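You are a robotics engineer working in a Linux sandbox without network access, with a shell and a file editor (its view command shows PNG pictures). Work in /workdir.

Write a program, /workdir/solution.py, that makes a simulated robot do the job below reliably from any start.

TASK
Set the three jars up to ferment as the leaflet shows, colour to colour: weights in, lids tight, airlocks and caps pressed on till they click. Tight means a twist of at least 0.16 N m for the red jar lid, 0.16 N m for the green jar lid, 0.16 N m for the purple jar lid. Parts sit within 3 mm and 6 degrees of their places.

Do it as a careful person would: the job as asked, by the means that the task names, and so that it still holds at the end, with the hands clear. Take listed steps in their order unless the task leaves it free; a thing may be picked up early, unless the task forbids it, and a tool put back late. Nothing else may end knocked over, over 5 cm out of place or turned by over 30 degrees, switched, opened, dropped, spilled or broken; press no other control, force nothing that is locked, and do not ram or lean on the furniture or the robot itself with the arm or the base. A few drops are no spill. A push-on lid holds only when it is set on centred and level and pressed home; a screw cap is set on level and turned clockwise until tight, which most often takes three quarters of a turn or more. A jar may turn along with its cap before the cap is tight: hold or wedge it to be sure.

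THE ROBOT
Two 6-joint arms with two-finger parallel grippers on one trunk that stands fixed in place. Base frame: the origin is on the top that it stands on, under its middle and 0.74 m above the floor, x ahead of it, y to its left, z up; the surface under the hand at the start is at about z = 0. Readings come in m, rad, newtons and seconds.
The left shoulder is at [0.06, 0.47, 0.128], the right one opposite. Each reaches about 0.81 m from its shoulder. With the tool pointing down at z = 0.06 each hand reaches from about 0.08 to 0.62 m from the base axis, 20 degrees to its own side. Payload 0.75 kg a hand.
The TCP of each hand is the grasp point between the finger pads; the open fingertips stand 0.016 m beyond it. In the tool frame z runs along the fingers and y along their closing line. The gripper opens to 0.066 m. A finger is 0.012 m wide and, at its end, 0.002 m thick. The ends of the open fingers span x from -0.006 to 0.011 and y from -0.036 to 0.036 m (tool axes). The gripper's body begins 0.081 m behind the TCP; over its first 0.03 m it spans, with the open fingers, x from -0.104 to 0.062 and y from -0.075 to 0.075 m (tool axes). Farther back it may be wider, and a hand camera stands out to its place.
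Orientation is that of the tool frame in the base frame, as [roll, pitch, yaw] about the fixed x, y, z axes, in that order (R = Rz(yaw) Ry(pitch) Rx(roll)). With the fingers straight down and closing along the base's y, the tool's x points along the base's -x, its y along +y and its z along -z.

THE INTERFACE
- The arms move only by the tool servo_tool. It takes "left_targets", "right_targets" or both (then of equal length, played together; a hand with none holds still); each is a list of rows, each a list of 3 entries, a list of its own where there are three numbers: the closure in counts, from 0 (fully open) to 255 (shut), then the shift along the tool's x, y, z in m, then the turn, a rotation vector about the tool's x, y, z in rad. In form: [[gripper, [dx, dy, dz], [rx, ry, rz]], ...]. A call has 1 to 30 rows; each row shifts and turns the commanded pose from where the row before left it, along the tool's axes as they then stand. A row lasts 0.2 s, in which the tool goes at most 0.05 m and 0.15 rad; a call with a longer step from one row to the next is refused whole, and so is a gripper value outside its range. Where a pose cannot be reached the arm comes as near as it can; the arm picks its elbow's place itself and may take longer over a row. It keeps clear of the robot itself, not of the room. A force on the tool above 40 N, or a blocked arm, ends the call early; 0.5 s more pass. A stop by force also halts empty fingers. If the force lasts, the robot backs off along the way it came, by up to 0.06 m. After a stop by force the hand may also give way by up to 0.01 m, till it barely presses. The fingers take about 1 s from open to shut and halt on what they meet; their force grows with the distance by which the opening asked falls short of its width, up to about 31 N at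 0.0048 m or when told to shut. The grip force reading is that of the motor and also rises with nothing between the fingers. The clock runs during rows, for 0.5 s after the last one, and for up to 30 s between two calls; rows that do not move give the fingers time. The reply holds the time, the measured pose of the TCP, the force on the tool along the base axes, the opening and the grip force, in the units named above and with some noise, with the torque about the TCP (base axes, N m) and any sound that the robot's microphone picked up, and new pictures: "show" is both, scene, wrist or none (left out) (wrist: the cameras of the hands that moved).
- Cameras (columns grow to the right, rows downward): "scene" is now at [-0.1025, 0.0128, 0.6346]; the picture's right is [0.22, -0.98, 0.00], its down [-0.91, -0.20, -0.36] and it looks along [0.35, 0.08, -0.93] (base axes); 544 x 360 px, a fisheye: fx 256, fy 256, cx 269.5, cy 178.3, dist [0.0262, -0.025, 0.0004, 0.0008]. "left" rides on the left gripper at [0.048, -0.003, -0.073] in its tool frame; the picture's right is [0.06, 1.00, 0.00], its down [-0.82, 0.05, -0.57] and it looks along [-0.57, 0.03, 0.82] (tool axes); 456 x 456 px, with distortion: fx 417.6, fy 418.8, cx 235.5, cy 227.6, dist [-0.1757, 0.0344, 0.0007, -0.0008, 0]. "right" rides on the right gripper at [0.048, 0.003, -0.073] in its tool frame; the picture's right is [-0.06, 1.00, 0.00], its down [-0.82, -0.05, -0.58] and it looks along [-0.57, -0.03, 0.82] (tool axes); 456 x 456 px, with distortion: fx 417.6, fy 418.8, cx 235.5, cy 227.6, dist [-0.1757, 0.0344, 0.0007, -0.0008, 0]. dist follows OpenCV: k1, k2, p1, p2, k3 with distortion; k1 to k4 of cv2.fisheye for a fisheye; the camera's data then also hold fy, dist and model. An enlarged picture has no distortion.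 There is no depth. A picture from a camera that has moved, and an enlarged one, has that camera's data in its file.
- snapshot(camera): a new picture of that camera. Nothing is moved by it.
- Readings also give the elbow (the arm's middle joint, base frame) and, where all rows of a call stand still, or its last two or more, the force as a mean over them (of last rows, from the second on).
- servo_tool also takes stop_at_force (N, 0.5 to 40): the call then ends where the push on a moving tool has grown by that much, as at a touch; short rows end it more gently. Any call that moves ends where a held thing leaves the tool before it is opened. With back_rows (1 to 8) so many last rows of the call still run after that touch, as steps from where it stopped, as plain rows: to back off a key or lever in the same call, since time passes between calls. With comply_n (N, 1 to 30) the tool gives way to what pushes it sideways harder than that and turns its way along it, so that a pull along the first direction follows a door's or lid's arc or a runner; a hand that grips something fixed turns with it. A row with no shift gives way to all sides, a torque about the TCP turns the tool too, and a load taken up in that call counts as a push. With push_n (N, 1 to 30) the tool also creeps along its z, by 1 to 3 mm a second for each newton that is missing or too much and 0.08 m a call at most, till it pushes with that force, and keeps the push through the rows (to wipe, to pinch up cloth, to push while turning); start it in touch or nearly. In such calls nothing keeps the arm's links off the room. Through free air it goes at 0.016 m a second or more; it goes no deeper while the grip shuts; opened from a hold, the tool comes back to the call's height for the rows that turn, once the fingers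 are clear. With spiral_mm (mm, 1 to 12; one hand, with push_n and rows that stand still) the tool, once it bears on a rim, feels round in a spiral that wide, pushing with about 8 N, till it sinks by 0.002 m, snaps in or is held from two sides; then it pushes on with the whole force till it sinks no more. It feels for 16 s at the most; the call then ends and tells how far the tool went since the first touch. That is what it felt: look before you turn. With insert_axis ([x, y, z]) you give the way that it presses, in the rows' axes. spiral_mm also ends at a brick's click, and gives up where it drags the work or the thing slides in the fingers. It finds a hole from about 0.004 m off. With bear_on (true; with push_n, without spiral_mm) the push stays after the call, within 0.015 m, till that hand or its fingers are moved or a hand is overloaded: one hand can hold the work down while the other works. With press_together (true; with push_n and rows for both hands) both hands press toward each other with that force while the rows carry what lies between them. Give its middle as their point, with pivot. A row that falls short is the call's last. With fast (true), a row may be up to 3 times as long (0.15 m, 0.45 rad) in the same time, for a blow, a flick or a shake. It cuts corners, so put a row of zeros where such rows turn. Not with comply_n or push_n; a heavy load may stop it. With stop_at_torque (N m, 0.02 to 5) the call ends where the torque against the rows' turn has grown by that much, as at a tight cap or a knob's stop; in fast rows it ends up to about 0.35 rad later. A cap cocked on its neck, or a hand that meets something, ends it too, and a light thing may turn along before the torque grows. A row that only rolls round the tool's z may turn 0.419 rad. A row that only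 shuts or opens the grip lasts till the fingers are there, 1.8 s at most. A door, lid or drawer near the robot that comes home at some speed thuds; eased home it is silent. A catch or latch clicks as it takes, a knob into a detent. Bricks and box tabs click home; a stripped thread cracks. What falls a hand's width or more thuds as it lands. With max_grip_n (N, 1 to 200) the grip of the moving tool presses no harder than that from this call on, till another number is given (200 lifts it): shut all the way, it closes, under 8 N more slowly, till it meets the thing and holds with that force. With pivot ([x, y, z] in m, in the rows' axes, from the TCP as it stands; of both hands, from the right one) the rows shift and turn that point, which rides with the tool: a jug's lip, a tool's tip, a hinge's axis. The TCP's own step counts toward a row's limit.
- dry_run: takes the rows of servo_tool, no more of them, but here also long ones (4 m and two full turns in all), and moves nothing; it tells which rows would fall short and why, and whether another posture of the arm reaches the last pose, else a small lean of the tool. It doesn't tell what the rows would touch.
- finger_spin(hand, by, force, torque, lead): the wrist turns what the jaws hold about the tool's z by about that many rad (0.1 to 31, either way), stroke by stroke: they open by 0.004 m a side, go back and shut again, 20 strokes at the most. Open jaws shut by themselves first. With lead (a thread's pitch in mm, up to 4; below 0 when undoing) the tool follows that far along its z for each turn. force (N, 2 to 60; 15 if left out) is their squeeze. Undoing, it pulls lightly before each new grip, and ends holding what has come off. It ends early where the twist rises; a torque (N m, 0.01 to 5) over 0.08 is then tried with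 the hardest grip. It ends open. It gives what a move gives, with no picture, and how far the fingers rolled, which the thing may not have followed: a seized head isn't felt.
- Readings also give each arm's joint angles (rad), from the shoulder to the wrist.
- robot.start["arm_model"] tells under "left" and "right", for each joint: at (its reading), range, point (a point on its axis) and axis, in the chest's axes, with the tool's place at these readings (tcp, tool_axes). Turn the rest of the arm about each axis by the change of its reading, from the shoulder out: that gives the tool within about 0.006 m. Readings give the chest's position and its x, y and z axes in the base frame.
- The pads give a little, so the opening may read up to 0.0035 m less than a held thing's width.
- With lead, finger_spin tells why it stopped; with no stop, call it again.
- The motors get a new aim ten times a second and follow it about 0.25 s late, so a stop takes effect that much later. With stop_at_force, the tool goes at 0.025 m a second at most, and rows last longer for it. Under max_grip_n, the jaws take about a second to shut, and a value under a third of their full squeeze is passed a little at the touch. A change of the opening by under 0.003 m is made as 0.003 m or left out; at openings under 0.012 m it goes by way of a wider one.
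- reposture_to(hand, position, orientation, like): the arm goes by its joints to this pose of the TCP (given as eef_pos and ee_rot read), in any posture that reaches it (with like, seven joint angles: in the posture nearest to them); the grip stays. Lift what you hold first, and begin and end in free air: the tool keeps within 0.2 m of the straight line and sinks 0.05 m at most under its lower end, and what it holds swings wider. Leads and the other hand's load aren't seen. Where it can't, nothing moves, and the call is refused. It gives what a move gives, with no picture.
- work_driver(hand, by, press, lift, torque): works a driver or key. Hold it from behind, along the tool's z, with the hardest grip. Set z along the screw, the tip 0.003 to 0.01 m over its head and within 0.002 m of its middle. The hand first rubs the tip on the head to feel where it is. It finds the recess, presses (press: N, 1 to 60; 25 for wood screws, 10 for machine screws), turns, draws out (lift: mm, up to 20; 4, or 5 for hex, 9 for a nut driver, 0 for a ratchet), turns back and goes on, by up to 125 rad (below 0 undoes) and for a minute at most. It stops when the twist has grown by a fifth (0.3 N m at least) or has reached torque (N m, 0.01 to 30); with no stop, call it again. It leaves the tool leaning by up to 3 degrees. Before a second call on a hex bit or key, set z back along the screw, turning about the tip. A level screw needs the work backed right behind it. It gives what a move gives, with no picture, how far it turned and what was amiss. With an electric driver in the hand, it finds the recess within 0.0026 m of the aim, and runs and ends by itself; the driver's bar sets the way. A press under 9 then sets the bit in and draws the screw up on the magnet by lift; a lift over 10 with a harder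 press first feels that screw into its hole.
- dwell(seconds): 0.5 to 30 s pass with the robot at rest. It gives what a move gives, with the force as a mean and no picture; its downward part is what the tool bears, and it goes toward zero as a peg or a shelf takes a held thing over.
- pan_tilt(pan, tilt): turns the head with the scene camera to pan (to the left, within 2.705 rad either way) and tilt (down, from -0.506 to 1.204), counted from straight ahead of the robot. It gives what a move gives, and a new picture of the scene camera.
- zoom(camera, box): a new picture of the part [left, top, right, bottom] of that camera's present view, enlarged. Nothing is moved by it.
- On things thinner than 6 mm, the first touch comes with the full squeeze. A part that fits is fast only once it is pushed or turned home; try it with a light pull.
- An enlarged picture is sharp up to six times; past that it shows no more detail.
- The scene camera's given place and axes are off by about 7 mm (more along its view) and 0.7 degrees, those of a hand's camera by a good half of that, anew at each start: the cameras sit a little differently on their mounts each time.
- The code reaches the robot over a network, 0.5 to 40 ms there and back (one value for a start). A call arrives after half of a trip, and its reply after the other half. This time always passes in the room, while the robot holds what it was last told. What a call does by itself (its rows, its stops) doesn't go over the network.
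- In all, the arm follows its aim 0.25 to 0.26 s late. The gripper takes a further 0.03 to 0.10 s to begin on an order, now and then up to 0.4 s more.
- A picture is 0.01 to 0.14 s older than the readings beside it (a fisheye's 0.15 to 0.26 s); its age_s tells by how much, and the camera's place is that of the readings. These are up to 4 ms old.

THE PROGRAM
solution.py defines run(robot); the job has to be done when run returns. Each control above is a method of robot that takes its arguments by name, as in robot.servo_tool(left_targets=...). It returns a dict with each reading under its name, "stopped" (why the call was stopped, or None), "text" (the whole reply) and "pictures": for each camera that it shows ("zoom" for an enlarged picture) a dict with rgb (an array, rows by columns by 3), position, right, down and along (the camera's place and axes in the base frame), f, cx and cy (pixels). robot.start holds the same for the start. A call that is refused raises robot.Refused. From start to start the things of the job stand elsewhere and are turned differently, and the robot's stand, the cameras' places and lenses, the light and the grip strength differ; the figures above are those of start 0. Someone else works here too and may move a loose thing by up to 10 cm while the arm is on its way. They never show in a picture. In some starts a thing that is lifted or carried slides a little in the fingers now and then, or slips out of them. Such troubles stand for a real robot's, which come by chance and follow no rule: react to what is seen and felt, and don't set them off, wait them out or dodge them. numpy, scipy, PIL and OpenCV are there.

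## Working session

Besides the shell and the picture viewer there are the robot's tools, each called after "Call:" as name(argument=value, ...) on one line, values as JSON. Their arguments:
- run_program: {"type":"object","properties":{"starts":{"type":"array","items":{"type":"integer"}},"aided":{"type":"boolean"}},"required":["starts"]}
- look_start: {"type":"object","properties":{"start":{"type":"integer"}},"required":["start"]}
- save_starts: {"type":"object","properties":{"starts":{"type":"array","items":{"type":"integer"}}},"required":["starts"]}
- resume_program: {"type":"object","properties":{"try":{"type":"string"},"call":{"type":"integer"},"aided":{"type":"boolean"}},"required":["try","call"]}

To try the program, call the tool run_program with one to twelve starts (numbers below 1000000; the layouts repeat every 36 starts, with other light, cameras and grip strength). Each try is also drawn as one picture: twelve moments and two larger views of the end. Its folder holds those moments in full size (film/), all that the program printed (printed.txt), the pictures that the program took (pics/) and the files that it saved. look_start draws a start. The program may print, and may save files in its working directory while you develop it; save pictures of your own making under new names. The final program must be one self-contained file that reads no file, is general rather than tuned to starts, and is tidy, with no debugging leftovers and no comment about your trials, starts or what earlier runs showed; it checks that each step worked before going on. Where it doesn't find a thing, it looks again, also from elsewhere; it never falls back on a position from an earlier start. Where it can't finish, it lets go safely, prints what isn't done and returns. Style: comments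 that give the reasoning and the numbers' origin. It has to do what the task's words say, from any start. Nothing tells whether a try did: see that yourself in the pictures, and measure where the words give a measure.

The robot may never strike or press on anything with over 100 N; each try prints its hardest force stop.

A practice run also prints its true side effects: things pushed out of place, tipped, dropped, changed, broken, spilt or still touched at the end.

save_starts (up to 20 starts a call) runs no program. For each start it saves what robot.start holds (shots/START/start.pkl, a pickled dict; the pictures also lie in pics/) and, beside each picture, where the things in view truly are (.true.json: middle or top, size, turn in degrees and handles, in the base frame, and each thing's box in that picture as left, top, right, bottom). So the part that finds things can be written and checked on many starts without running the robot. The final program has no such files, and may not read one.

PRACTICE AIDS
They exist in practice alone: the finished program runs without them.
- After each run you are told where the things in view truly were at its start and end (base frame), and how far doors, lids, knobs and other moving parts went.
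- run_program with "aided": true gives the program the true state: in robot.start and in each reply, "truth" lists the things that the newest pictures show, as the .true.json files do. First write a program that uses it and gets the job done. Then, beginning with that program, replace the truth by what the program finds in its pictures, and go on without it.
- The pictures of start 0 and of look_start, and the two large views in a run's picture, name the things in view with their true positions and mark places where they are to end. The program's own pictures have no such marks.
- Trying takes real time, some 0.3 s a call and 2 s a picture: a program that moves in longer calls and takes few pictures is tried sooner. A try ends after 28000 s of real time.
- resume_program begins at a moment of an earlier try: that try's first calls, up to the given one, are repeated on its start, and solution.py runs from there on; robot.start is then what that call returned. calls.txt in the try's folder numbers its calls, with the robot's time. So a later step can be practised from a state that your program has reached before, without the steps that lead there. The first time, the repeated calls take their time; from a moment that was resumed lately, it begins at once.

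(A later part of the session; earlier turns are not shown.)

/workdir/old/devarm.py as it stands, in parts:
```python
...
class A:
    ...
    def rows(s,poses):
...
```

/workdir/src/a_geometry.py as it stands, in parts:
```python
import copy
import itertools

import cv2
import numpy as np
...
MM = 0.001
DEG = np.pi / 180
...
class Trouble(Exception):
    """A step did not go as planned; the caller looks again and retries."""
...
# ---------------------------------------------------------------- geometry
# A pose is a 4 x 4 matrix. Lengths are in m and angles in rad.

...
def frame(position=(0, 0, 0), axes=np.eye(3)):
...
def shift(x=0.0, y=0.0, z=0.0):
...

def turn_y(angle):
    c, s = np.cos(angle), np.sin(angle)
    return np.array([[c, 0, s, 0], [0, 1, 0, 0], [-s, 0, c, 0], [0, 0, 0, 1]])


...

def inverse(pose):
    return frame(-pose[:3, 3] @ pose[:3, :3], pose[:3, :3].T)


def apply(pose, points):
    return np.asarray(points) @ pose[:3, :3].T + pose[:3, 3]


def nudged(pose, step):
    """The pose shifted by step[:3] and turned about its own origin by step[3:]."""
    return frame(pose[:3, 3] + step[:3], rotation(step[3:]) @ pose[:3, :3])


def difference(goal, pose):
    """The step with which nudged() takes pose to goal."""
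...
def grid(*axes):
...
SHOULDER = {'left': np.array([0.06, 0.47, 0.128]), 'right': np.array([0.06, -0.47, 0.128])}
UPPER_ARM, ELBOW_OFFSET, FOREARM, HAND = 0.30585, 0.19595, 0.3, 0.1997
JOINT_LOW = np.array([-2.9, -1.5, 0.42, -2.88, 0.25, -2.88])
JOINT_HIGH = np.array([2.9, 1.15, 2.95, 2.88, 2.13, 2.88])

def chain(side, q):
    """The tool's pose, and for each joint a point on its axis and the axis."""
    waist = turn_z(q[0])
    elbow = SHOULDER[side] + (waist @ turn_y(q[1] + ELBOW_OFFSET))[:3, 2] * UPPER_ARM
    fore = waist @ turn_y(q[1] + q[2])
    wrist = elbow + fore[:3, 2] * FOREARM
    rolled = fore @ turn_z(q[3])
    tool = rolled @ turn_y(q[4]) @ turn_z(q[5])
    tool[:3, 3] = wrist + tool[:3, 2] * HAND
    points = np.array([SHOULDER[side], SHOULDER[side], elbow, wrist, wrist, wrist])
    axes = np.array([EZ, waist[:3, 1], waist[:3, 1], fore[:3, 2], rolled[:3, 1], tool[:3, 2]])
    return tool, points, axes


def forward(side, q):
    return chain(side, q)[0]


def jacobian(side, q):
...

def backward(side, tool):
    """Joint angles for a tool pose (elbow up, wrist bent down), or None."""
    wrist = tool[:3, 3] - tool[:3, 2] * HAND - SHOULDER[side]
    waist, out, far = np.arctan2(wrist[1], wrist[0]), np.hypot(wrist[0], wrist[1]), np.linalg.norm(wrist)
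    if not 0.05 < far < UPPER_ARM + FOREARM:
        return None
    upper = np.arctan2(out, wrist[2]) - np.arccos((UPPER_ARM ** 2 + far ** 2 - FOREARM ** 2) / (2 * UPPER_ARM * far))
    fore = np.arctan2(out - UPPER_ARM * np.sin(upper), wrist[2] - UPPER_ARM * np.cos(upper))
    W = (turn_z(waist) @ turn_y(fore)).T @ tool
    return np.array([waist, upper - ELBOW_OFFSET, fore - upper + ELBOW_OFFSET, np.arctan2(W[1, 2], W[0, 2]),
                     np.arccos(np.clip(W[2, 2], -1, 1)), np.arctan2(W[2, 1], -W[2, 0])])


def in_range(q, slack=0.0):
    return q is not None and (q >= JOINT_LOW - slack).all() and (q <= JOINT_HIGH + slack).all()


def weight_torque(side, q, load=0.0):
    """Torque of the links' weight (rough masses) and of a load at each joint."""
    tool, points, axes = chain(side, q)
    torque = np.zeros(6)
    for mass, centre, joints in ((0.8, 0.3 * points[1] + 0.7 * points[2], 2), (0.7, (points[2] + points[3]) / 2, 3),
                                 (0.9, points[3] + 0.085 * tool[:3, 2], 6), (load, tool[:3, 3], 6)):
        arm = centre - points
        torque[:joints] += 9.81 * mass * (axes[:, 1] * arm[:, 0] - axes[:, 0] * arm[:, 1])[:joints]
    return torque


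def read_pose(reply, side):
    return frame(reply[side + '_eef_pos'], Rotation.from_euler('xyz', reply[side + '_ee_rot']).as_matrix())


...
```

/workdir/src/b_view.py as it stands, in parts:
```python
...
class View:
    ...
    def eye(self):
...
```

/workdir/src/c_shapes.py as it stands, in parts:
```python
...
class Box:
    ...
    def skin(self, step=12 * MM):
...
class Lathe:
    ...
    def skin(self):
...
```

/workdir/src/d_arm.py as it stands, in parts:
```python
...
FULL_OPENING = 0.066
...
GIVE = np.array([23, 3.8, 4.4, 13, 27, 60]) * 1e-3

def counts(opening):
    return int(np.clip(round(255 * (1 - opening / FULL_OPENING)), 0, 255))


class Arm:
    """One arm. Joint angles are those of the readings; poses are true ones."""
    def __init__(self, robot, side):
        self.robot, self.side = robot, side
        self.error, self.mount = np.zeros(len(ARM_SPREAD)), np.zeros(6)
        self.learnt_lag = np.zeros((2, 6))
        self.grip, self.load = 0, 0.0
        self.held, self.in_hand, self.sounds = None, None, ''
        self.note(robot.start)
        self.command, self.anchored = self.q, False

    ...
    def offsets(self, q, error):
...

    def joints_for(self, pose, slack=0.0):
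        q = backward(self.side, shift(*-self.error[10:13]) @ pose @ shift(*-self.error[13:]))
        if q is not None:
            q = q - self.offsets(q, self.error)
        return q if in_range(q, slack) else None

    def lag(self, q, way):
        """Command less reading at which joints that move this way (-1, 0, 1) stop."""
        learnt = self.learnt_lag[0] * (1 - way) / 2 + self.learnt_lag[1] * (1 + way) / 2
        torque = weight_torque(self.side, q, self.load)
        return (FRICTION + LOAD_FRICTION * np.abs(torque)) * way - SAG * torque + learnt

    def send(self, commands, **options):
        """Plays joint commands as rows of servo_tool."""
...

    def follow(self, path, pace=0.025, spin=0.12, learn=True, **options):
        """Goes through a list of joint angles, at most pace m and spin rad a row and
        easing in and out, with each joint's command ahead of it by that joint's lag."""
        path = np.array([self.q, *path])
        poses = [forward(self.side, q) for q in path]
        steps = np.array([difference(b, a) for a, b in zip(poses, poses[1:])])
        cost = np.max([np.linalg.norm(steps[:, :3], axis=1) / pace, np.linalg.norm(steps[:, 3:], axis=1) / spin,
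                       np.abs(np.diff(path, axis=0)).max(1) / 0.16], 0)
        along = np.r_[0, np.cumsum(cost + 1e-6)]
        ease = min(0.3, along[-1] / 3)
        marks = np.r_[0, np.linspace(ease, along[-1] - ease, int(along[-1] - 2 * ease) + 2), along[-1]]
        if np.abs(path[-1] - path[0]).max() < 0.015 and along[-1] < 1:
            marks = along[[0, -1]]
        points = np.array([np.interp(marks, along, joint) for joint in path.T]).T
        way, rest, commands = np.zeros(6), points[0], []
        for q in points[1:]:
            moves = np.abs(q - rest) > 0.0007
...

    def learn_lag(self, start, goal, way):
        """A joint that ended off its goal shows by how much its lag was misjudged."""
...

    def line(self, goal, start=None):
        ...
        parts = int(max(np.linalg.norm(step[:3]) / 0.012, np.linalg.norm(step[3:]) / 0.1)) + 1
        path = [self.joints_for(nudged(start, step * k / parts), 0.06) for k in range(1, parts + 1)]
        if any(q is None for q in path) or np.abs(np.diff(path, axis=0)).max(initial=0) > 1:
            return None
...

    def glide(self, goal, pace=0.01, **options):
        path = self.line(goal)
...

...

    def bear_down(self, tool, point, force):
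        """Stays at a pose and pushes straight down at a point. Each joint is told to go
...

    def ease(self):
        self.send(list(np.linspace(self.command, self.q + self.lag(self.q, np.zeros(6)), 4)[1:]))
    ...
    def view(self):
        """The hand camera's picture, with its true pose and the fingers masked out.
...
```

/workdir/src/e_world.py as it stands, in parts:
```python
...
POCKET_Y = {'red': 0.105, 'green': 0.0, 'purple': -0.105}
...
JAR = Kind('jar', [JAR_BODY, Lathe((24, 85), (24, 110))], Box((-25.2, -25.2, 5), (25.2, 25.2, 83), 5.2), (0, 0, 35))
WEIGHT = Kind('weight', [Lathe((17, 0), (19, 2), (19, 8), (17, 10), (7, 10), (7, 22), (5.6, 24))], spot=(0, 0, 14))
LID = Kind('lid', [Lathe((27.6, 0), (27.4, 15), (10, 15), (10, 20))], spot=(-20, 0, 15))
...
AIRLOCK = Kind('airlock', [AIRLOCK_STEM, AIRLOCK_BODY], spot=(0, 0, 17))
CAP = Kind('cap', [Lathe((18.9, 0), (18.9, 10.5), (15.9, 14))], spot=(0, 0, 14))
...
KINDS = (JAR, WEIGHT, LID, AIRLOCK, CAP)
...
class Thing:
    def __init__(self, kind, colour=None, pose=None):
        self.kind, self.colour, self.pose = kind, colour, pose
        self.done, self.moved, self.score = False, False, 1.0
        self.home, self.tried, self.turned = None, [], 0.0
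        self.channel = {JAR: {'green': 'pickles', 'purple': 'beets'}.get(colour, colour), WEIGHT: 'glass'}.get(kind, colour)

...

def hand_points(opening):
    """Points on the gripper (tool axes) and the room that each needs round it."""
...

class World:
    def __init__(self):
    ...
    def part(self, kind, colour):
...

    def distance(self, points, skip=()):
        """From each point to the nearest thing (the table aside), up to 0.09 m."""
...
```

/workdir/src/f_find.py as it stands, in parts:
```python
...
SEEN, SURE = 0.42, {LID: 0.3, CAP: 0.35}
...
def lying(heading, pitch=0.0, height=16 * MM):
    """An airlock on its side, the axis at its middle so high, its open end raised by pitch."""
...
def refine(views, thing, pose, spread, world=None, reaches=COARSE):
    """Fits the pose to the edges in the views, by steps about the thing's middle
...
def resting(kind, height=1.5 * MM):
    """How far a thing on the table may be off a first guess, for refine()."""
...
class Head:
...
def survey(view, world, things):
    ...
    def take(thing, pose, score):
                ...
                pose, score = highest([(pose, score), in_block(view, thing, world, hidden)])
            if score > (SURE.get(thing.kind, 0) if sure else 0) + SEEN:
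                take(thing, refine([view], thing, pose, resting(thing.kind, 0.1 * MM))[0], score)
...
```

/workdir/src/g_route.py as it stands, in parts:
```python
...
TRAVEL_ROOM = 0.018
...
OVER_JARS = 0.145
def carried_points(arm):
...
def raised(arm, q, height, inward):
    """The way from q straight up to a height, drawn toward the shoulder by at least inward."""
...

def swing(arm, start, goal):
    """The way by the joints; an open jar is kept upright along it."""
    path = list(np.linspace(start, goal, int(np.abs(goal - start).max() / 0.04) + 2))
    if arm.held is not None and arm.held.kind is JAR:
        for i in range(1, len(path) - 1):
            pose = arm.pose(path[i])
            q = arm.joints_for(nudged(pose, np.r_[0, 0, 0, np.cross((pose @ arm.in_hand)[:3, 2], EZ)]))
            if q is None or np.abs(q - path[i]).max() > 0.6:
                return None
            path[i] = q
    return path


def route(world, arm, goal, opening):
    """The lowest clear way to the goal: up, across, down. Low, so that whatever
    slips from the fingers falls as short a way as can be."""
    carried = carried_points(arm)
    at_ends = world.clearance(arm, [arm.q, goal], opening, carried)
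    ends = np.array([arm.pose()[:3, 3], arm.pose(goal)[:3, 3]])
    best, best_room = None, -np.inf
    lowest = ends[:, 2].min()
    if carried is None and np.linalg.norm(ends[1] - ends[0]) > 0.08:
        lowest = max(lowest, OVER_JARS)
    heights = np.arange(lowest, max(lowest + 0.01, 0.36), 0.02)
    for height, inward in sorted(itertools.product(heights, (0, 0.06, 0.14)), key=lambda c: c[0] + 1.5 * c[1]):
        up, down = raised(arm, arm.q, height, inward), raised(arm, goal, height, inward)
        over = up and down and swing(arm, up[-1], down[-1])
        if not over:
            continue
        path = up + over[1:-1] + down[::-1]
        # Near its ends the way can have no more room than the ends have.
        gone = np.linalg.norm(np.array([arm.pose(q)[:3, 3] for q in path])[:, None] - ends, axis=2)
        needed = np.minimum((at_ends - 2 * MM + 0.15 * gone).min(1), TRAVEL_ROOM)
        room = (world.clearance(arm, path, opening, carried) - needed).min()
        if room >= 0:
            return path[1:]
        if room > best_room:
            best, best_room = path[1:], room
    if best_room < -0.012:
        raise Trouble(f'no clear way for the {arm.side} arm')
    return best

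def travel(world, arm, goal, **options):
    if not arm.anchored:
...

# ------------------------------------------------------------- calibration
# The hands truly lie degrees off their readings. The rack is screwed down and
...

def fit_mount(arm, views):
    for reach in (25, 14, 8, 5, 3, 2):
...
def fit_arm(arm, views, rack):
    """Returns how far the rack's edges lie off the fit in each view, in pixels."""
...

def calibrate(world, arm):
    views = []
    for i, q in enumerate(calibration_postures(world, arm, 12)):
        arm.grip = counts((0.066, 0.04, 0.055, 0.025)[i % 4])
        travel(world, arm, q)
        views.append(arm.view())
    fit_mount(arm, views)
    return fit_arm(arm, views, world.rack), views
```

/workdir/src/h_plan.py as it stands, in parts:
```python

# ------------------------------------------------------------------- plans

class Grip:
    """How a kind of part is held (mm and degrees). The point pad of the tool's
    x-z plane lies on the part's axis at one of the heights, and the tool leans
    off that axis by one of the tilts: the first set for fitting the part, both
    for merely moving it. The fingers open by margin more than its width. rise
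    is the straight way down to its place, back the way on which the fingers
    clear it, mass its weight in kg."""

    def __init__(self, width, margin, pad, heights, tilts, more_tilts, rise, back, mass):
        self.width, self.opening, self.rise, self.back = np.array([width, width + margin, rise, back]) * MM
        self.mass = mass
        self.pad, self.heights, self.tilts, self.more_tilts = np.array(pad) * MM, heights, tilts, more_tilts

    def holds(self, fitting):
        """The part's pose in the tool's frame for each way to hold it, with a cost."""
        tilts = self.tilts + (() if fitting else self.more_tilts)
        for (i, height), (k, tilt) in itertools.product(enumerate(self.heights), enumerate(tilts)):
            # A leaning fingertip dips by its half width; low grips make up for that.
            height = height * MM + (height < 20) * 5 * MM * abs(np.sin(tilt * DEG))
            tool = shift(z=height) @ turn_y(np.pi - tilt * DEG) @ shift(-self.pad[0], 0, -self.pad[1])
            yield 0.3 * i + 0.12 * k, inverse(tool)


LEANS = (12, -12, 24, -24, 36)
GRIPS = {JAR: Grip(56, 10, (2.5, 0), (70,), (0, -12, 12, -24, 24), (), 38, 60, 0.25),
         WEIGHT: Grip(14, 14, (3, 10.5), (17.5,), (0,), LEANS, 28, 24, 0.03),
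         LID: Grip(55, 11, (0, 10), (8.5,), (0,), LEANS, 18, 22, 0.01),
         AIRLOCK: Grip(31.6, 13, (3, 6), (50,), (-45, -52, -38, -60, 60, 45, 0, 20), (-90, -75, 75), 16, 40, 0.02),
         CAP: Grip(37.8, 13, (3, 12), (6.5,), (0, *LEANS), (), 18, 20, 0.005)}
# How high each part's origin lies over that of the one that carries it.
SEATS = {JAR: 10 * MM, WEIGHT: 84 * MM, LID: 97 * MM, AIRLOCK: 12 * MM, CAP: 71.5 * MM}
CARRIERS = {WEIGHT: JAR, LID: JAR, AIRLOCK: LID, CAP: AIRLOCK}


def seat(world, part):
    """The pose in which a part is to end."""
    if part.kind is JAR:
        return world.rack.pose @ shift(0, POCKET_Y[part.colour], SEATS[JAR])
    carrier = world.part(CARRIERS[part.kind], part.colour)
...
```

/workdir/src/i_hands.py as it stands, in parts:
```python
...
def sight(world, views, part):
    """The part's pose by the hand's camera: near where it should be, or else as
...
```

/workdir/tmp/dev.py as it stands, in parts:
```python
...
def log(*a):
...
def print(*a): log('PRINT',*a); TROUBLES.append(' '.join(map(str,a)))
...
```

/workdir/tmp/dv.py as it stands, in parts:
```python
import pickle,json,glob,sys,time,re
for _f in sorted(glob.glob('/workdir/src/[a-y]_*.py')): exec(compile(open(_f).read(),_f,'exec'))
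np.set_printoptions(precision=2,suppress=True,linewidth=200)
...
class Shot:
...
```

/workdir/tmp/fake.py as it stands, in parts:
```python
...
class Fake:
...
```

```bash
cd /workdir && cp -r src old/src_ctx6 && python - <<'E'
import re
def sub(fn, old, new):
    s=open(fn).read(); assert s.count(old)==1,(fn,old,s.count(old)); open(fn,'w').write(s.replace(old,new))
def between(fn, a, b, new):
    s=open(fn).read(); i=s.index(a); j=s.index(b,i) if b else len(s); open(fn,'w').write(s[:i]+new+s[j:])
A='src/a_geometry.py'
sub(A,'import itertools\n','import itertools\nfrom collections import namedtuple\n')
sub(A,'# A pose is a 4 x 4 matrix. Lengths are in m and angles in rad.','# A pose is a 4 x 4 matrix. Lengths are in m and angles in rad. Turns, points and\n# the kinematics also take whole stacks of angles or poses.')
between(A,'def turn_y(angle):','def inverse(','''def turn(axis, toward, angle):
    pose = np.zeros(np.shape(angle) + (4, 4)) + np.eye(4)
    pose[..., axis, axis] = pose[..., toward, toward] = np.cos(angle)
    pose[..., toward, axis], pose[..., axis, toward] = np.sin(angle), -np.sin(angle)
    return pose


def turn_y(angle):
    return turn(2, 0, angle)


def turn_z(angle):
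    return turn(0, 1, angle)


''')
between(A,'def apply(pose, points):','def nudged(','''def apply(pose, points):
    origin = pose[:3, 3] if pose.ndim == 2 else pose[..., None, :3, 3]
    return np.asarray(points) @ pose[..., :3, :3].swapaxes(-1, -2) + origin


''')
between(A,'def chain(side, q):','def forward(','''def chain(side, q):
    """The tool's pose, and for each joint a point on its axis and the axis."""
    q = np.moveaxis(q, -1, 0)
    waist = turn_z(q[0])
    elbow = SHOULDER[side] + (waist @ turn_y(q[1] + ELBOW_OFFSET))[..., :3, 2] * UPPER_ARM
    fore = waist @ turn_y(q[1] + q[2])
    wrist = elbow + fore[..., :3, 2] * FOREARM
    rolled = fore @ turn_z(q[3])
    tool = rolled @ turn_y(q[4]) @ turn_z(q[5])
    tool[..., :3, 3] = wrist + tool[..., :3, 2] * HAND
    shoulder = np.broadcast_to(SHOULDER[side], elbow.shape)
    axes = [link[..., :3, k] for link, k in ((waist, 2), (waist, 1), (waist, 1), (fore, 2), (rolled, 1), (tool, 2))]
    return tool, np.stack([shoulder, shoulder, elbow, wrist, wrist, wrist], -2), np.stack(axes, -2)


''')
between(A,'def backward(side, tool):','def read_pose(','''def backward(side, tool):
    """Joint angles for a tool pose (elbow up, wrist bent down); nan if it is out of reach."""
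    x, y, z = np.moveaxis(tool[..., :3, 3] - tool[..., :3, 2] * HAND - SHOULDER[side], -1, 0)
    waist, out = np.arctan2(y, x), np.hypot(x, y)
    far = np.hypot(out, z)
    far = np.where((far > 0.05) & (far < UPPER_ARM + FOREARM), far, np.nan)
    upper = np.arctan2(out, z) - np.arccos((UPPER_ARM ** 2 + far ** 2 - FOREARM ** 2) / (2 * UPPER_ARM * far))
    fore = np.arctan2(out - UPPER_ARM * np.sin(upper), z - UPPER_ARM * np.cos(upper))
    W = (turn_z(waist) @ turn_y(fore)).swapaxes(-1, -2) @ tool
    return np.stack([waist, upper - ELBOW_OFFSET, fore - upper + ELBOW_OFFSET, np.arctan2(W[..., 1, 2], W[..., 0, 2]),
                     np.arccos(np.clip(W[..., 2, 2], -1, 1)), np.arctan2(W[..., 2, 1], -W[..., 2, 0])], -1)


def weight_torque(side, q, load=0.0):
    """Torque of the links' weight (rough masses) and of a load at each joint."""
    tool, points, axes = chain(side, q)
    shoulder, elbow, wrist = np.moveaxis(points[..., 1:4, :], -2, 0)
    torque = np.zeros(np.shape(q))
    for mass, centre, joints in ((0.8, 0.3 * shoulder + 0.7 * elbow, 2), (0.7, (elbow + wrist) / 2, 3),
                                 (0.9, wrist + 0.085 * tool[..., :3, 2], 6), (load, tool[..., :3, 3], 6)):
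        lever = centre[..., None, :] - points
        torque[..., :joints] += 9.81 * mass * (axes[..., 1] * lever[..., 0] - axes[..., 0] * lever[..., 1])[..., :joints]
    return torque


''')
D='src/d_arm.py'
sub(D,"self.held, self.in_hand, self.sounds = None, None, ''","self.held, self.hold, self.in_hand, self.sounds = None, None, None, ''")
between(D,'    def joints_for(self','    def lag(','''    def reach(self, poses, slack=0.0):
        """Joint angles for each pose; nan where they would leave their ranges by more than slack."""
        q = backward(self.side, shift(*-self.error[10:13]) @ poses @ shift(*-self.error[13:]))
        q = q - self.offsets(q, self.error)
        return np.where(((q >= JOINT_LOW - slack) & (q <= JOINT_HIGH + slack)).all(-1, keepdims=True), q, np.nan)

    def joints_for(self, pose, slack=SLACK):
        q = self.reach(pose, slack)
        if np.isnan(q).any():
            raise Trouble(f'the {self.side} arm cannot reach that far')
        return q

''')
sub(D,'\n\ndef counts(opening):','# Plans keep to the joints\' ranges; the moves themselves may use this much of the margin.\nSLACK = 0.07\n\n\ndef counts(opening):')
between(D,'    def follow(self','    def learn_lag(','''    def follow(self, path, pace=0.025, spin=0.12, learn=True, bias=None, **options):
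        """Goes through a list of joint angles, at most pace m and spin rad a row and
        easing in and out, with each joint's command ahead of it by that joint's lag.
        With bias, the lag is taken to be that way throughout."""
        path = np.array([self.q, *path])
        poses = forward(self.side, path)
        steps = np.array([difference(b, a) for a, b in zip(poses, poses[1:])])
        cost = np.max([np.linalg.norm(steps[:, :3], axis=1) / pace, np.linalg.norm(steps[:, 3:], axis=1) / spin,
                       np.abs(np.diff(path, axis=0)).max(1) / 0.16], 0)
        along = np.r_[0, np.cumsum(cost + 1e-6)]
        ease = min(0.3, along[-1] / 3)
        marks = np.r_[0, np.linspace(ease, along[-1] - ease, int(along[-1] - 2 * ease) + 2), along[-1]]
        if np.abs(path[-1] - path[0]).max() < 0.015 and along[-1] < 1:
            marks = along[[0, -1]]
        points = np.array([np.interp(marks, along, joint) for joint in path.T]).T
        way, rest, commands = np.zeros(6), points[0], []
        for q in points[1:]:
            moves = np.abs(q - rest) > 0.0007
            way, rest = np.where(moves, np.sign(q - rest), way), np.where(moves, q, rest)
            commands.append(q + self.lag(q, way if bias is None else bias))
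        self.send(commands, **options)
        if learn and bias is None and self.anchored:
            self.learn_lag(path[-1], way)

''')
sub(D,'def learn_lag(self, start, goal, way)','def learn_lag(self, goal, way)')
between(D,'        path = [self.joints_for(nudged(start','    def glide(','''        path = self.reach(np.array([nudged(start, step * k / parts) for k in range(1, parts + 1)]), SLACK)
        return None if np.isnan(path).any() or np.abs(np.diff(path, axis=0)).max(initial=0) > 1 else path

''')
between(D,'    def bear_down(self','    def ease(','''    def downward(self, q, lever):
        """The joints' torques for a push of 1 N straight down, at a point that far
        from the tool's, and the way in which each of them is then urged."""
        torque = jacobian(self.side, q).T @ np.r_[-EZ, np.cross(EZ, lever)]
        return torque, np.clip(torque / 0.05, -1, 1)

    def bear_down(self, tool, point, force):
        """Stays at a pose and pushes straight down at a point. Each joint is told to go
        on by what it gives under that push, so the soft arm neither leans nor drifts."""
        q = self.joints_for(tool)
        torque, way = self.downward(q, point - tool[:3, 3])
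        command = q + self.lag(q, way) + GIVE * torque * force
        self.send([(self.command + command) / 2, command, command])

''')
W='src/e_world.py'
sub(W,'''        self.done, self.moved, self.score = False, False, 1.0
        self.home, self.tried, self.turned = None, [], 0.0
''','''        self.done, self.score = False, 1.0
        # Where it was last seen on the table, the holds that have been tried there,
        # how often it was moved aside and, for a lid, how far it is screwed on.
        self.home, self.tried, self.detours, self.turned = None, [], 0, 0.0
''')
between(W,'def hand_points(opening):','class World:','''def finger_points():
    """Points on a finger in the tool's axes, y counted from the pad. It widens from its tip."""
    z = np.r_[np.arange(16, -25, -5), -34, -45, -56, -68]
    back, front = np.interp(-z, [-16, 35, 70], [-4, -21, -26]), np.interp(-z, [-16, 20, 70], [10, 17, 22])
    inner, outer = np.interp(-z, [0, 35], [0, 4]), np.interp(-z, [-16, 20, 80], [2.5, 18.5, 42])
    return np.vstack([np.c_[x, y, z] for x in (back, (back + front) / 2, front) for y in (inner, outer)]) * MM


FINGER = finger_points()
# The gripper's body: the fingers' rail, the camera, the bracket opposite to it, the motor.
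HAND_BODY = np.vstack([box.skin(0.02) for box in (
    Box((-28, -75, -112), (28, 75, -81)), Box((28, -20, -105), (63, 20, -62)),
    Box((-104, -23, -135), (-28, 23, -81)), Box((-35, -40, -175), (35, 40, -112)))])


def fingers(tools, opening):
    """Points on both fingers for each of the tool's poses."""
    finger = FINGER + np.reshape(opening, (-1, 1, 1)) / 2 * EY
    return apply(tools, np.concatenate([finger, finger * [1, -1, 1]], 1))


''')
between(W,'    def distance(self, points, skip=()):',None,'''    def distance(self, points, skip=(), limit=0.09):
        """From each point to the nearest thing (the table aside), up to the limit."""
        result = np.full(points.shape[:-1], limit)
        for thing in self.fixed + self.parts:
            if thing.pose is not None and thing not in skip:
                offset = points - thing.middle
                near = np.einsum('...i,...i', offset, offset) < (thing.kind.extent + limit) ** 2
                local = apply(inverse(thing.pose), points[near])
                result[near] = np.min([result[near], *(solid.distance(local) for solid in thing.kind.solids)], 0)
        return result

    def clearance(self, arm, joints, opening, carried=None, skip=(), table=0.0):
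        """The least room (up to 0.045 m) round the arm, its hand and the points that it
        carries, for each set of joint angles. Fingers and load count the table as
        lying that much lower, since they have to work right on it."""
        joints = np.array(joints)
        tools, pivots = arm.pose(joints), chain(arm.side, joints)[1] + arm.error[10:13]
        forearm = np.linspace(pivots[:, 2], pivots[:, 3] + 0.02 * tools[:, :3, 2], 10, axis=1)
        clouds = [(fingers(tools, opening), 0, table), (apply(tools, HAND_BODY), 3 * MM, 0), (forearm, 0.042, 0)]
        if carried is not None:
            clouds.append((apply(tools, carried), 0, table))
        return np.min([np.minimum(self.distance(points, skip, 0.045 + radius), points[..., 2] + lower).min(1) - radius
                       for points, radius, lower in clouds], 0)
''')
E
grep -n "turn " src/*.py | grep -v "#" | head -30; grep -n "for turn in\|turn \*\|turns" src/f_find.py
```

```text
src/a_geometry.py:31:    return v / (np.linalg.norm(v, axis=-1, keepdims=True) + 1e-12)
src/a_geometry.py:37:    return pose
src/a_geometry.py:41:    return frame((x, y, z))
src/a_geometry.py:45:    return cv2.Rodrigues(np.array(vector, float))[0]
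src/a_geometry.py:49:    return Rotation.from_matrix(axes[:3, :3]).as_rotvec()
src/a_geometry.py:56:    return pose
src/a_geometry.py:60:    return turn(2, 0, angle)
src/a_geometry.py:64:    return turn(0, 1, angle)
src/a_geometry.py:68:    return frame(-pose[:3, 3] @ pose[:3, :3], pose[:3, :3].T)
src/a_geometry.py:73:    return np.asarray(points) @ pose[..., :3, :3].swapaxes(-1, -2) + origin
src/a_geometry.py:78:    return frame(pose[:3, 3] + step[:3], rotation(step[3:]) @ pose[:3, :3])
src/a_geometry.py:83:    return np.r_[goal[:3, 3] - pose[:3, 3], rotvec(goal[:3, :3] @ pose[:3, :3].T)]
src/a_geometry.py:87:    return np.arccos(np.clip(unit(a) @ unit(b), -1, 1))
src/a_geometry.py:91:    return np.stack(np.meshgrid(*axes, indexing='ij'), -1).reshape(-1, len(axes))
src/a_geometry.py:104:    return x, cover * np.outer(spread, spread)
src/a_geometry.py:129:    return tool, np.stack([shoulder, shoulder, elbow, wrist, wrist, wrist], -2), np.stack(axes, -2)
src/a_geometry.py:133:    return chain(side, q)[0]
src/a_geometry.py:138:    return np.vstack([np.cross(axes, tool[:3, 3] - points).T, axes.T])
src/a_geometry.py:150:    return np.stack([waist, upper - ELBOW_OFFSET, fore - upper + ELBOW_OFFSET, np.arctan2(W[..., 1, 2], W[..., 0, 2]),
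src/a_geometry.py:163:    return torque
src/a_geometry.py:167:    return frame(reply[side + '_eef_pos'], Rotation.from_euler('xyz', reply[side + '_ee_rot']).as_matrix())
src/a_geometry.py:178:    return q + np.linalg.solve(J.T @ J + 0.5 * np.eye(6), J.T @ error)
src/b_view.py:22:        return self.pose[:3, 3]
src/b_view.py:38:        return np.stack([x, y], -1) * self.focal + self.centre
src/b_view.py:41:        return self.lens((np.asarray(points) - self.eye) @ self.pose[:3, :3])
src/b_view.py:45:        return inside & (sample(self.hidden, pixels) < 0.01)
src/b_view.py:50:        return self.channels[name]
src/b_view.py:62:        return raw / np.float32(200)
src/b_view.py:69:    return rgb / (np.median(rgb[::4, ::4].reshape(-1, 3)[table]) + 1)
src/b_view.py:77:        return -np.log(top + 0.25)
49:    turns = {JAR: range(0, 90, 10), BLOCK: range(0, 180, 4), RACK: [0]}.get(kind, [0])
50:    return [turn_z(angle * DEG) for angle in turns]
81:        turns = [0] if len(poses) == 1 else np.linspace(-6, 6, 5) * DEG
84:                       for turn in turns)
96:    of about the given spread. Returns the pose and the share of the outline in
139:    turns = Rotation.from_rotvec(steps[:, 3:]).as_matrix()
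140:    pixels = view.project((edges[:, :3] - middle) @ turns.transpose(0, 2, 1) + middle + steps[:, None, :3])
```

```bash
cd /workdir && cat > tmp/ed.py <<'E'
def sub(fn, old, new):
    s=open(fn).read(); assert s.count(old)==1,(fn,old,s.count(old)); open(fn,'w').write(s.replace(old,new))
def between(fn, a, b, new):
    s=open(fn).read(); assert s.count(a)==1,(fn,a,s.count(a)); i=s.index(a); j=s.index(b,i) if b else len(s); open(fn,'w').write(s[:i]+new+s[j:])
A,B,C,D,W,F,G,H,I,J,K=['/workdir/src/'+n+'.py' for n in 'a_geometry b_view c_shapes d_arm e_world f_find g_route h_plan i_hands j_fit k_job'.split()]
V='/workdir/tmp/dev.py'
E
python - <<'E'
exec(open('/workdir/tmp/ed.py').read())
sub(A,'def turn(axis, toward, angle):','def plane_turn(axis, toward, angle):')
sub(A,'return turn(2, 0','return plane_turn(2, 0'); sub(A,'return turn(0, 1','return plane_turn(0, 1')
between(F,'''            if score > (SURE.get(thing.kind, 0) if sure else 0) + SEEN:''',None,'''            if score <= SEEN + sure * SURE.get(thing.kind, 0):
                continue
            # A half hidden thing fits in wrong ways too, so near its known place only a clear fit counts.
            if thing.pose is None or score > 0.65 or np.linalg.norm(apply(pose, thing.kind.middle) - thing.middle) > 0.04:
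                take(thing, refine([view], thing, pose, resting(thing.kind, 0.1 * MM))[0], score)
                thing.score, thing.tried = score, []
            else:
                take(thing, thing.pose, score)
    return found
''')
between(G,'def swing(arm, start, goal):','def travel(','''def swing(arm, start, goal):
    """The way by the joints; an upright jar is kept so along it, since it is open."""
    path = np.linspace(start, goal, int(np.abs(goal - start).max() / 0.04) + 2)
    tools = arm.pose(path)
    if arm.held is not None and arm.held.kind is JAR:
        ups = (tools @ arm.in_hand)[:, :3, 2]
        if min(ups[0, 2], ups[-1, 2]) > 0.95:
            level = arm.reach(np.array([nudged(tool, np.r_[0, 0, 0, np.cross(up, EZ)]) for tool, up in zip(tools, ups)]), SLACK)
            return list(level) if np.abs(level - path).max() < 0.6 else None
    return list(path)


def route(world, arm, goal, opening):
    """The lowest clear way to the goal: up, across, down. Low, so that whatever
    slips from the fingers falls as short a way as can be."""
    carried = carried_points(arm)
    at_ends = world.clearance(arm, [arm.q, goal], opening, carried)
    ends = np.array([arm.pose()[:3, 3], arm.pose(goal)[:3, 3]])
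    best, best_room = None, -np.inf
    lowest = ends[:, 2].min()
    if carried is None and np.linalg.norm(ends[1] - ends[0]) > 0.08:
        lowest = max(lowest, OVER_JARS)
    heights = np.arange(lowest, max(lowest + 0.01, 0.36), 0.02)
    for height, inward in sorted(itertools.product(heights, (0, 0.06, 0.14)), key=lambda c: c[0] + 1.5 * c[1]):
        up, down = raised(arm, arm.q, height, inward), raised(arm, goal, height, inward)
        over = up and down and swing(arm, up[-1], down[-1])
        if not over:
            continue
        path = np.array(up + over[1:-1] + down[::-1])
        # Near its ends the way can have no more room than the ends have.
        gone = np.linalg.norm(arm.pose(path)[:, None, :3, 3] - ends, axis=2)
        needed = np.minimum((at_ends - 2 * MM + 0.15 * gone).min(1), TRAVEL_ROOM)
        room = (world.clearance(arm, path, opening, carried) - needed).min()
        if room >= 0:
            return path[1:]
        if room > best_room:
            best, best_room = path[1:], room
    if best_room < -0.012:
        raise Trouble(f'no clear way for the {arm.side} arm')
    return best


''')
between(G,'# ------------------------------------------------------------- calibration','def fit_mount(','''# The hand's camera in the tool's frame, near enough for aiming it.
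CAMERA = frame((0.048, 0, -0.073)) @ turn_y(-34.8 * DEG)


def viewpoints(world, arm, targets, slant, skip=()):
    """Easy, clear postures in which the hand's camera has a free view of one of the
    targets, looking at most slant off the vertical. Returns them and their lines of sight."""
    random, count = np.random.default_rng(0), 2000
    heading, tilt, roll, far = random.uniform((-np.pi, 0, -np.pi, 0.18), (np.pi, 1.05, np.pi, 0.29), (count, 4)).T
    cameras = turn_z(heading) @ turn_y(np.pi - tilt) @ turn_z(roll) @ CAMERA
    aims, sights = random.choice(targets, count), cameras[:, :3, 2].copy()
    cameras[:, :3, 3] = aims - far[:, None] * sights
    q = arm.reach(cameras @ inverse(CAMERA))
    good = np.flatnonzero((-sights[:, 2] > np.cos(slant)) & (q[:, 2] > 0.6) & (q[:, 4] > 0.5) & (np.abs(q[:, 3]) < 1.2))
    rays = aims[good, None] - sights[good, None] * np.arange(0.02, 0.18, 0.01)[:, None]
    good = good[(world.clearance(arm, q[good], FULL_OPENING) > 0.03) & (world.distance(rays, skip).min(1) > 0.006)]
    return q[good], sights[good]


def unlike(features, count):
    """The indices of so many rows that are as unlike each other as can be."""
    chosen = [np.linalg.norm(features - features.mean(0), axis=1).argmax()]
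    while len(chosen) < count:
        chosen.append(np.linalg.norm(features[:, None] - features[chosen], axis=2).min(1).argmax())
    return chosen


def look_from(world, arm, q, opening=FULL_OPENING):
    arm.grip = counts(opening)
    travel(world, arm, q)
    return arm.view()


# ------------------------------------------------------------- calibration
# The hands truly lie degrees off their readings. The rack is screwed down and
# of known size, so each arm looks at it from several sides, and the errors of
# its joints are fitted to those pictures. The fingers' edges, seen in the same
# pictures, tell how the camera sits on the hand.

''')
between(G,'def calibrate(world, arm):',None,'''def calibrate(world, arm):
    """Takes twelve views, and more until ten of them agree to within a pixel."""
    targets = apply(world.rack.pose, grid([0], np.linspace(-0.1, 0.1, 11), [0.03]))
    joints, views = viewpoints(world, arm, targets, 53 * DEG, [world.rack])[0], []
    if len(joints) >= 24:
        chosen = joints[unlike(joints / joints.std(0), 24)]
        for batch in np.split(chosen, (12, 18)):
            for q, opening in zip(batch[np.argsort(batch[:, 5])], itertools.cycle((0.066, 0.04, 0.055, 0.025))):
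                views.append(look_from(world, arm, q, opening))
            fit_mount(arm, views)
            views = [view for view, misfit in zip(views, fit_arm(arm, views, world.rack)) if misfit < 1]
            if len(views) >= 10:
                return
    raise Trouble(f'the {arm.side} arm could not be calibrated on the rack')
''')
open(H,'w').write('''

# ------------------------------------------------------------------- plans

# One way to take a part: the arm, the part's pose in the tool's frame, the width
# that is gripped, the fingers' opening before that, and how risky it all is.
Hold = namedtuple('Hold', 'arm in_hand width opening cost')
# For a kind of part: the straight way down into its place and the way back on which
# the fingers clear it (m), its mass (kg), the holds for fitting it and those for merely moving it.
Grip = namedtuple('Grip', 'rise back mass fitting moving')


def holds(width, margin, pad, heights, tilts, cost=0.0, dip=0):
    """Holds in mm and degrees, the first ones best. The point pad of the tool's x-z
    plane lies on the part's axis at one of the heights, the tool leans off that axis
    by one of the tilts, and the fingers open by margin more than the width. A
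    leaning fingertip dips by its half width, which low holds make up for."""
    found = []
    for (i, height), (k, tilt) in itertools.product(enumerate(heights), enumerate(tilts)):
        tool = (shift(z=(height + dip * abs(np.sin(tilt * DEG))) * MM) @ turn_y(np.pi - tilt * DEG)
                @ shift(-pad[0] * MM, 0, -pad[1] * MM))
        found.append(Hold(None, inverse(tool), width * MM, (width + margin) * MM, cost + 0.25 * i + 0.1 * k))
    return found


LEANS = (0, 12, -12, 24, -24, 36, -36, 48, -48)
SIDEWAYS = (-90, 90, -75, 75, -105, 105, -60, 60, -120, 120)
GRIPS = {
    JAR: Grip(0.038, 0.06, 0.25, holds(56, 10, (2.5, 0), (70,), LEANS), []),
    WEIGHT: Grip(0.028, 0.024, 0.03, holds(14, 14, (3, 10.5), (17.5,), LEANS[:3], dip=5),
                 holds(14, 14, (3, 10.5), (17.5,), LEANS[3:], 0.3, 5)),
    LID: Grip(0.018, 0.022, 0.01, holds(55, 11, (0, 10), (8.5,), LEANS[:1]), holds(55, 11, (0, 10), (8.5,), LEANS[1:], 0.1, 5)),
    # An airlock lies on its side and has to end upright, so it is taken aslant; with a
    # negative tilt the camera sees past it to the lid. Where it lies hard by something,
    # it is first taken out with less opening, or by its slim collar.
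    AIRLOCK: Grip(0.016, 0.04, 0.02,
                  holds(31.6, 13, (3, 6), (50, 62), (-45, -52, -38, -60)) + holds(31.6, 13, (3, 6), (50,), (45, 55, 0, 20), 0.9),
                  holds(31.6, 13, (3, 6), (50,), SIDEWAYS[:6]) + holds(31.6, 9, (3, 9), (50, 42, 62, 72), SIDEWAYS, 0.4)
                  + holds(15, 11, (3, 11), (13,), SIDEWAYS, 1.0)),
    CAP: Grip(0.018, 0.02, 0.005, holds(37.8, 13, (3, 12), (6.5,), LEANS, dip=5), [])}
# How high each part's origin lies over that of the one that carries it.
SEATS = {JAR: 10 * MM, WEIGHT: 84 * MM, LID: 97 * MM, AIRLOCK: 12 * MM, CAP: 71.5 * MM}
CARRIERS = {WEIGHT: JAR, LID: JAR, AIRLOCK: LID, CAP: AIRLOCK}
# How far a part is lifted off the table before it is looked at.
LIFT = 0.012


def seat(world, part):
    """The pose in which a part is to end."""
    if part.kind is JAR:
        return world.rack.pose @ shift(0, POCKET_Y[part.colour], SEATS[JAR])
    carrier = world.part(CARRIERS[part.kind], part.colour)
    return (carrier.pose if carrier.done else seat(world, carrier)) @ shift(z=SEATS[part.kind])


def on_seat(world, part, pose):
    return pose is not None and np.linalg.norm((pose - seat(world, part))[:3, 3]) < 0.01


def strain(q):
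    """Grows as the elbow or the wrist straightens and as the rolls near their ends. With
    the elbow under about 0.55 rad, the joints' friction alone can read as an overload."""
    return (3 * np.exp((0.55 - q[..., 2]) / 0.2) + np.exp((JOINT_LOW[4] - q[..., 4]) / 0.25)
            + 0.3 * (q[..., 3] / 1.2) ** 2 + 0.4 * (q[..., 5] / 2.9) ** 4)


def look_offset(kind, in_hand):
    """From the gripping pose back to one where the camera has the whole part in
    view: it sees from 6 to 64 degrees off the fingers' direction."""
    back = 0.09 if kind is JAR else 0.055
    x, _, z = apply(in_hand, kind.middle) - CAMERA[:3, 3]
    return shift(max(x + (z + back) * np.tan(24 * DEG), 0), 0, -back)


def stances(world, part, pose, ways, placing, leeway=0):
    """The tool's poses for some holds of one arm while the part has this pose, turned about
    its axis in steps, and what each costs. The hand must also be able to rise from there
    and to draw back along its fingers. A move that is under way has some leeway (1)."""
    arm, grip, seated = ways[0].arm, GRIPS[part.kind], on_seat(world, part, pose)
    turns = turn_z(np.arange(0, 360, 90 if part.kind is JAR else 10) * DEG)
    tools = pose @ turns @ np.array([inverse(way.in_hand) for way in ways])[:, None]
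    lasts = np.array([shift(z=-grip.back / 2) if placing else look_offset(part.kind, way.in_hand) for way in ways])
    stages = [tools, shift(z=grip.rise if seated else LIFT) @ tools, tools @ shift(z=-grip.back), tools @ lasts[:, None]]
    joints = arm.reach(np.stack(stages, 2), leeway * SLACK / 2)
    openings = np.array([[way.opening] * len(turns) for way in ways])
    able = (np.ptp(joints, axis=2).max(-1) < 1) & (tools[..., 2, 2] < -0.35)
    over = fingers(tools[able], openings[able])[..., 2].min(1) - min(apply(pose, part.kind.skin)[:, 2].min(), 0)
    able[able] = fair = over > (1 - 4 * leeway) * MM
    skip = [p for p in world.parts if p is part or (seated and p.done and p.colour == part.colour)]
    room = world.clearance(arm, joints[able].reshape(-1, 6), np.repeat(openings[able], 4), skip=skip, table=0.05)
    room, costs = room.reshape(-1, 4).min(1), np.full(able.shape, np.inf)
    costs[able] = (np.where(room > -3 * leeway * MM, 5 * np.exp(-room / 0.005), np.inf) + np.exp(-over[fair] / 0.0015)
                   + strain(joints[able]).max(1) + 2 * np.abs(tools[able][:, 2, 1]))
    return tools, costs, joints[:, :, 0]


def stance(world, part, pose, hold, placing, near=None):
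    """The best of them for one hold, if need be near to some joint angles."""
    tools, costs, joints = (rows[0] for rows in stances(world, part, pose, [hold], placing, 1))
    if costs.min() == np.inf:
        raise Trouble(f'the {part} needs another hold')
    return tools[np.argmin(costs if near is None else costs + np.abs(np.nan_to_num(joints) - near).max(1))]


def all_holds(arms, part, fitting):
    """What has failed before costs more."""
    grip = GRIPS[part.kind]
    return [hold._replace(arm=arm, cost=hold.cost + sum(0.3 + (old.in_hand is hold.in_hand) for old in part.tried if old.arm is arm))
            for arm in arms for hold in grip.fitting + ([] if fitting else grip.moving)]


def passing(world, part, pose, ways, placing):
    """Those of the holds that work at this pose too, with that cost added, cheapest first."""
    found = []
    for side in SHOULDER:
        own = [way for way in ways if way.arm.side == side]
        costs = stances(world, part, pose, own, placing)[1].min(1) if own else []
        found += [way._replace(cost=way.cost + cost) for way, cost in zip(own, costs) if cost < np.inf]
    return sorted(found, key=lambda way: way.cost)


def cheapest(ways):
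    return ways[0].cost if ways else np.inf


def later(world, part):
    """The world as it will be when the part's turn has come."""
    future = copy.copy(world)
    future.parts = [p if p is part else copy.copy(p) for p in world.parts]
    for other in future.parts:
        if KINDS.index(other.kind) < KINDS.index(part.kind) and not other.done:
            other.pose, other.done = seat(future, other), True
    return future


def free_places(world, part, near, legs):
    """Roomy places on the table, the best first: near to a point, within easy reach
    for each leg of the way, and in the head's sight. Gives the part's poses at each."""
    spots, rack = grid(np.arange(0.1, 0.52, 0.02), np.arange(-0.5, 0.51, 0.02), [0.01]), world.rack.pose[:3, 3]
    room = np.minimum(world.distance(spots, [part]), later(world, part).distance(spots + 0.08 * EZ, [part]))
    room -= {AIRLOCK: 0.03, JAR: 0.025, LID: 0.015}.get(part.kind, 0.005)
    hidden = (spots[:, 0] > rack[0]) & (np.abs(spots[:, 1] - rack[1]) < 0.22)
    merit = 5 * np.minimum(room, 0.05) - np.linalg.norm(spots - near, axis=1) - 0.15 * hidden
    for ways in legs:
        far = np.array([np.linalg.norm((spots - SHOULDER[way.arm.side])[:, :2], axis=1) for way in ways])
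        merit -= (3 * np.maximum(np.abs(far - 0.38) - 0.12, 0) + [[0.1 * way.cost] for way in ways]).min(0)
    merit[room < 0.022] = -np.inf
    while merit.max() > -np.inf:
        spot = spots[merit.argmax()] * [1, 1, 0]
        merit[np.linalg.norm(spots - spot, axis=1) < 0.04] = -np.inf
        toward = np.arctan2(*(SHOULDER[legs[-1][0].arm.side] - spot)[1::-1])
        if part.kind is AIRLOCK:
            yield [frame(spot) @ lying(toward + angle * DEG) for angle in (0, 35, -35, 70, -70, 120, -120, 180)]
        else:
            yield [frame(spot) @ turn_z(toward + angle * DEG) for angle in ((0, 30, 60) if part.kind is JAR else (0,))]


def detour(world, part, takers, fitters):
    """The best place to which one of the takers can bring the part, and from which one of the
    fitters can fit it when its turn comes. Returns the cost of both legs, the first hold and the pose."""
    takers, fitters = ([way for way in ways[:20] if way.cost < ways[0].cost + 3] for ways in (takers, fitters))
    future, best = later(world, part), (np.inf, None, None)
    for count, poses in enumerate(itertools.islice(free_places(world, part, part.middle, (takers, fitters)), 30)):
        for pose in poses:
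            second = cheapest(passing(future, part, pose, fitters, False))
            if second + cheapest(takers) < best[0]:
                first = passing(world, part, pose, takers, True)
                if cheapest(first) + second < best[0]:
                    best = cheapest(first) + second, first[0], pose
        if best[0] < cheapest(takers) + cheapest(fitters) + 1 + 0.4 * count:
            break
    return best


def plan(world, arms, part):
    """How to get a part to its seat when its turn comes: the cost, the hold and, if a
    detour by the table is the safer way, the pose to which it is brought first."""
    future = later(world, part)
    fitters = passing(future, part, seat(world, part), all_holds(arms, part, True), True)
    direct = passing(future, part, part.pose, fitters, False)
    best = (cheapest(direct), direct and direct[0], None)
    # A detour costs something by itself, and more each time.
    extra = 1 + 2 * part.detours
    if best[0] > cheapest(fitters) + extra + 1.5:
        takers = passing(world, part, part.pose, all_holds(arms, part, False), False)
        if best[0] > cheapest(takers) + cheapest(fitters) + extra + 0.5:
            cost, hold, pose = detour(world, part, takers, fitters)
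            best = min(best, (cost + extra, hold, pose), key=lambda choice: choice[0])
    return best
''')
E
cat > tmp/an50.py <<'E'
# offline plans on the saved maps
exec(open('/workdir/tmp/dv.py').read()); exec(open('/workdir/tmp/fake.py').read())
import os
start=pickle.load(open('/workdir/runs/012_start2/log.pkl','rb'))['start']
def world_of(s):
    g=sorted(glob.glob(f'/workdir/runs/03[1-9]_start{s}/s000.pkl'))
    if g:
        w=Shot(g[-1]).world
        for t in w.fixed+w.parts: t.detours=0; t.tried=[]
    else:
        w=World()
        for t,p in zip(w.fixed+w.parts,pickle.load(open(f'/workdir/tmp/poses{s}.pkl','rb'))): t.pose=p
    W=[p for p in w.parts if p.kind is WEIGHT]
    for p,q in zip(W,sorted([p.pose for p in W],key=lambda T:-T[1,3])): p.pose=q
    return w
def hs(h):
    T=inverse(h.in_hand); return '%s%d/%d'%(h.arm.side[0],round(np.arctan2(T[0,2],-T[2,2])/DEG),round(h.opening/MM))
if __name__=='__main__':
  for s in [int(a) for a in sys.argv[1:]]:
    w=world_of(s); r=Fake(start); arms=[Arm(r,x) for x in SHOULDER]; out=[]; t0=time.time()
    for p in w.parts:
        if p.pose is None: continue
        t1=time.time(); c,h,sp=plan(w,arms,p)
        if c>2.5 or sp is not None: out.append(p.colour[0]+p.kind.name[0].upper()+':%.1f'%c+(hs(h) if h else '')+('' if sp is None else '>%.2f,%.2f'%tuple(apply(sp,p.kind.middle)[:2]))+('(%.0fs)'%(time.time()-t1) if time.time()-t1>3 else ''))
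    print(s,'R%.2f,%.2f'%tuple(w.rack.pose[:2,3]),'%.0fs'%(time.time()-t0),' '.join(out),flush=True)
E
(python tmp/an50.py 1 7 9 12 13 15 16 17 2 > tmp/o1.txt 2>&1 &  python tmp/an50.py 8 14 18 20 23 24 26 28 34 > tmp/o2.txt 2>&1; wait); cat tmp/o1.txt tmp/o2.txt
```

```text
1 R0.35,0.11 10s rL:1.8r0/66>0.16,0.00 pL:4.4r0/66
7 R0.35,0.11 12s rL:1.8r0/66>0.16,-0.02 gL:1.9r0/66>0.20,0.00 rA:5.9r-75/41>0.22,0.00 rC:2.1r-12/51>0.16,-0.02
9 R0.35,0.00 11s rL:2.1r-12/66>0.10,-0.02 gL:5.0r-24/66>0.34,-0.24 gA:2.7r-90/45>0.30,-0.36 pA:7.4l90/26>0.22,0.08
12 R0.29,-0.00 17s pW:2.1l-12/28>0.20,0.00 rL:2.2r0/66>0.10,-0.08 rA:2.4r90/45>0.26,-0.30 gA:3.4r90/26>0.24,-0.24 pA:3.3r-90/26>0.46,-0.46
Traceback (most recent call last):
  File "/workdir/tmp/an50.py", line 20, in <module>
    w=world_of(s); r=Fake(start); arms=[Arm(r,x) for x in SHOULDER]; out=[]; t0=time.time()
  File "/workdir/tmp/an50.py", line 14, in world_of
    for p,q in zip(W,sorted([p.pose for p in W],key=lambda T:-T[1,3])): p.pose=q
                     ~~~~~~^^^^^^^^^^^^^^^^^^^^^^^^^^^^^^^^^^^^^^^^^^
  File "/workdir/tmp/an50.py", line 14, in <lambda>
    for p,q in zip(W,sorted([p.pose for p in W],key=lambda T:-T[1,3])): p.pose=q
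                                                              ~^^^^^
TypeError: 'NoneType' object is not subscriptable
8 R0.27,0.09 19s rL:1.9r0/66>0.14,-0.04 gL:3.2r-24/66>0.12,-0.04 gA:2.6r-90/45>0.50,-0.26(3s) pA:2.2r-90/45>0.44,-0.22
14 R0.34,-0.00 11s pW:2.2l12/28>0.20,-0.02 rL:2.2r-12/66>0.12,-0.04 gA:3.0r-90/41>0.46,-0.16
18 R0.34,0.06 11s rL:2.0r0/66>0.10,-0.04 rA:3.4l-90/41>0.22,0.08 pA:3.8r90/41>0.50,-0.22
20 R0.33,-0.01 10s rL:2.4r-12/66>0.10,-0.04 pA:2.0r-90/45>0.20,-0.18
23 R0.35,-0.10 9s gW:1.8l12/28>0.12,0.00 pW:1.7l-12/28>0.12,0.00 rL:3.8r-12/66>0.12,-0.02 pL:2.2r0/66>0.46,-0.18
24 R0.33,0.10 10s rL:1.8r0/66>0.18,0.00 pL:4.2r-12/66>0.30,-0.16 rA:2.6r-60/45 gA:2.6r-90/45>0.20,0.00 pA:4.0r-90/26>0.30,-0.18 rC:1.9r0/51>0.16,-0.02
26 R0.34,0.09 9s rL:1.9r0/66>0.12,-0.02 gL:1.9r0/66>0.12,-0.02 gA:3.2r-60/45 pA:3.8l-75/41>0.22,0.14 rC:1.8r0/51>0.14,-0.02
28 R0.30,-0.06 11s pW:1.4l0/28>0.10,0.02 rL:2.0r0/66>0.16,0.02 pA:2.2r-90/45>0.16,-0.04
34 R0.34,0.09 9s rL:1.9r0/66>0.22,0.00 gL:2.0r0/66>0.22,0.00 rA:3.4r90/41>0.20,0.00
```

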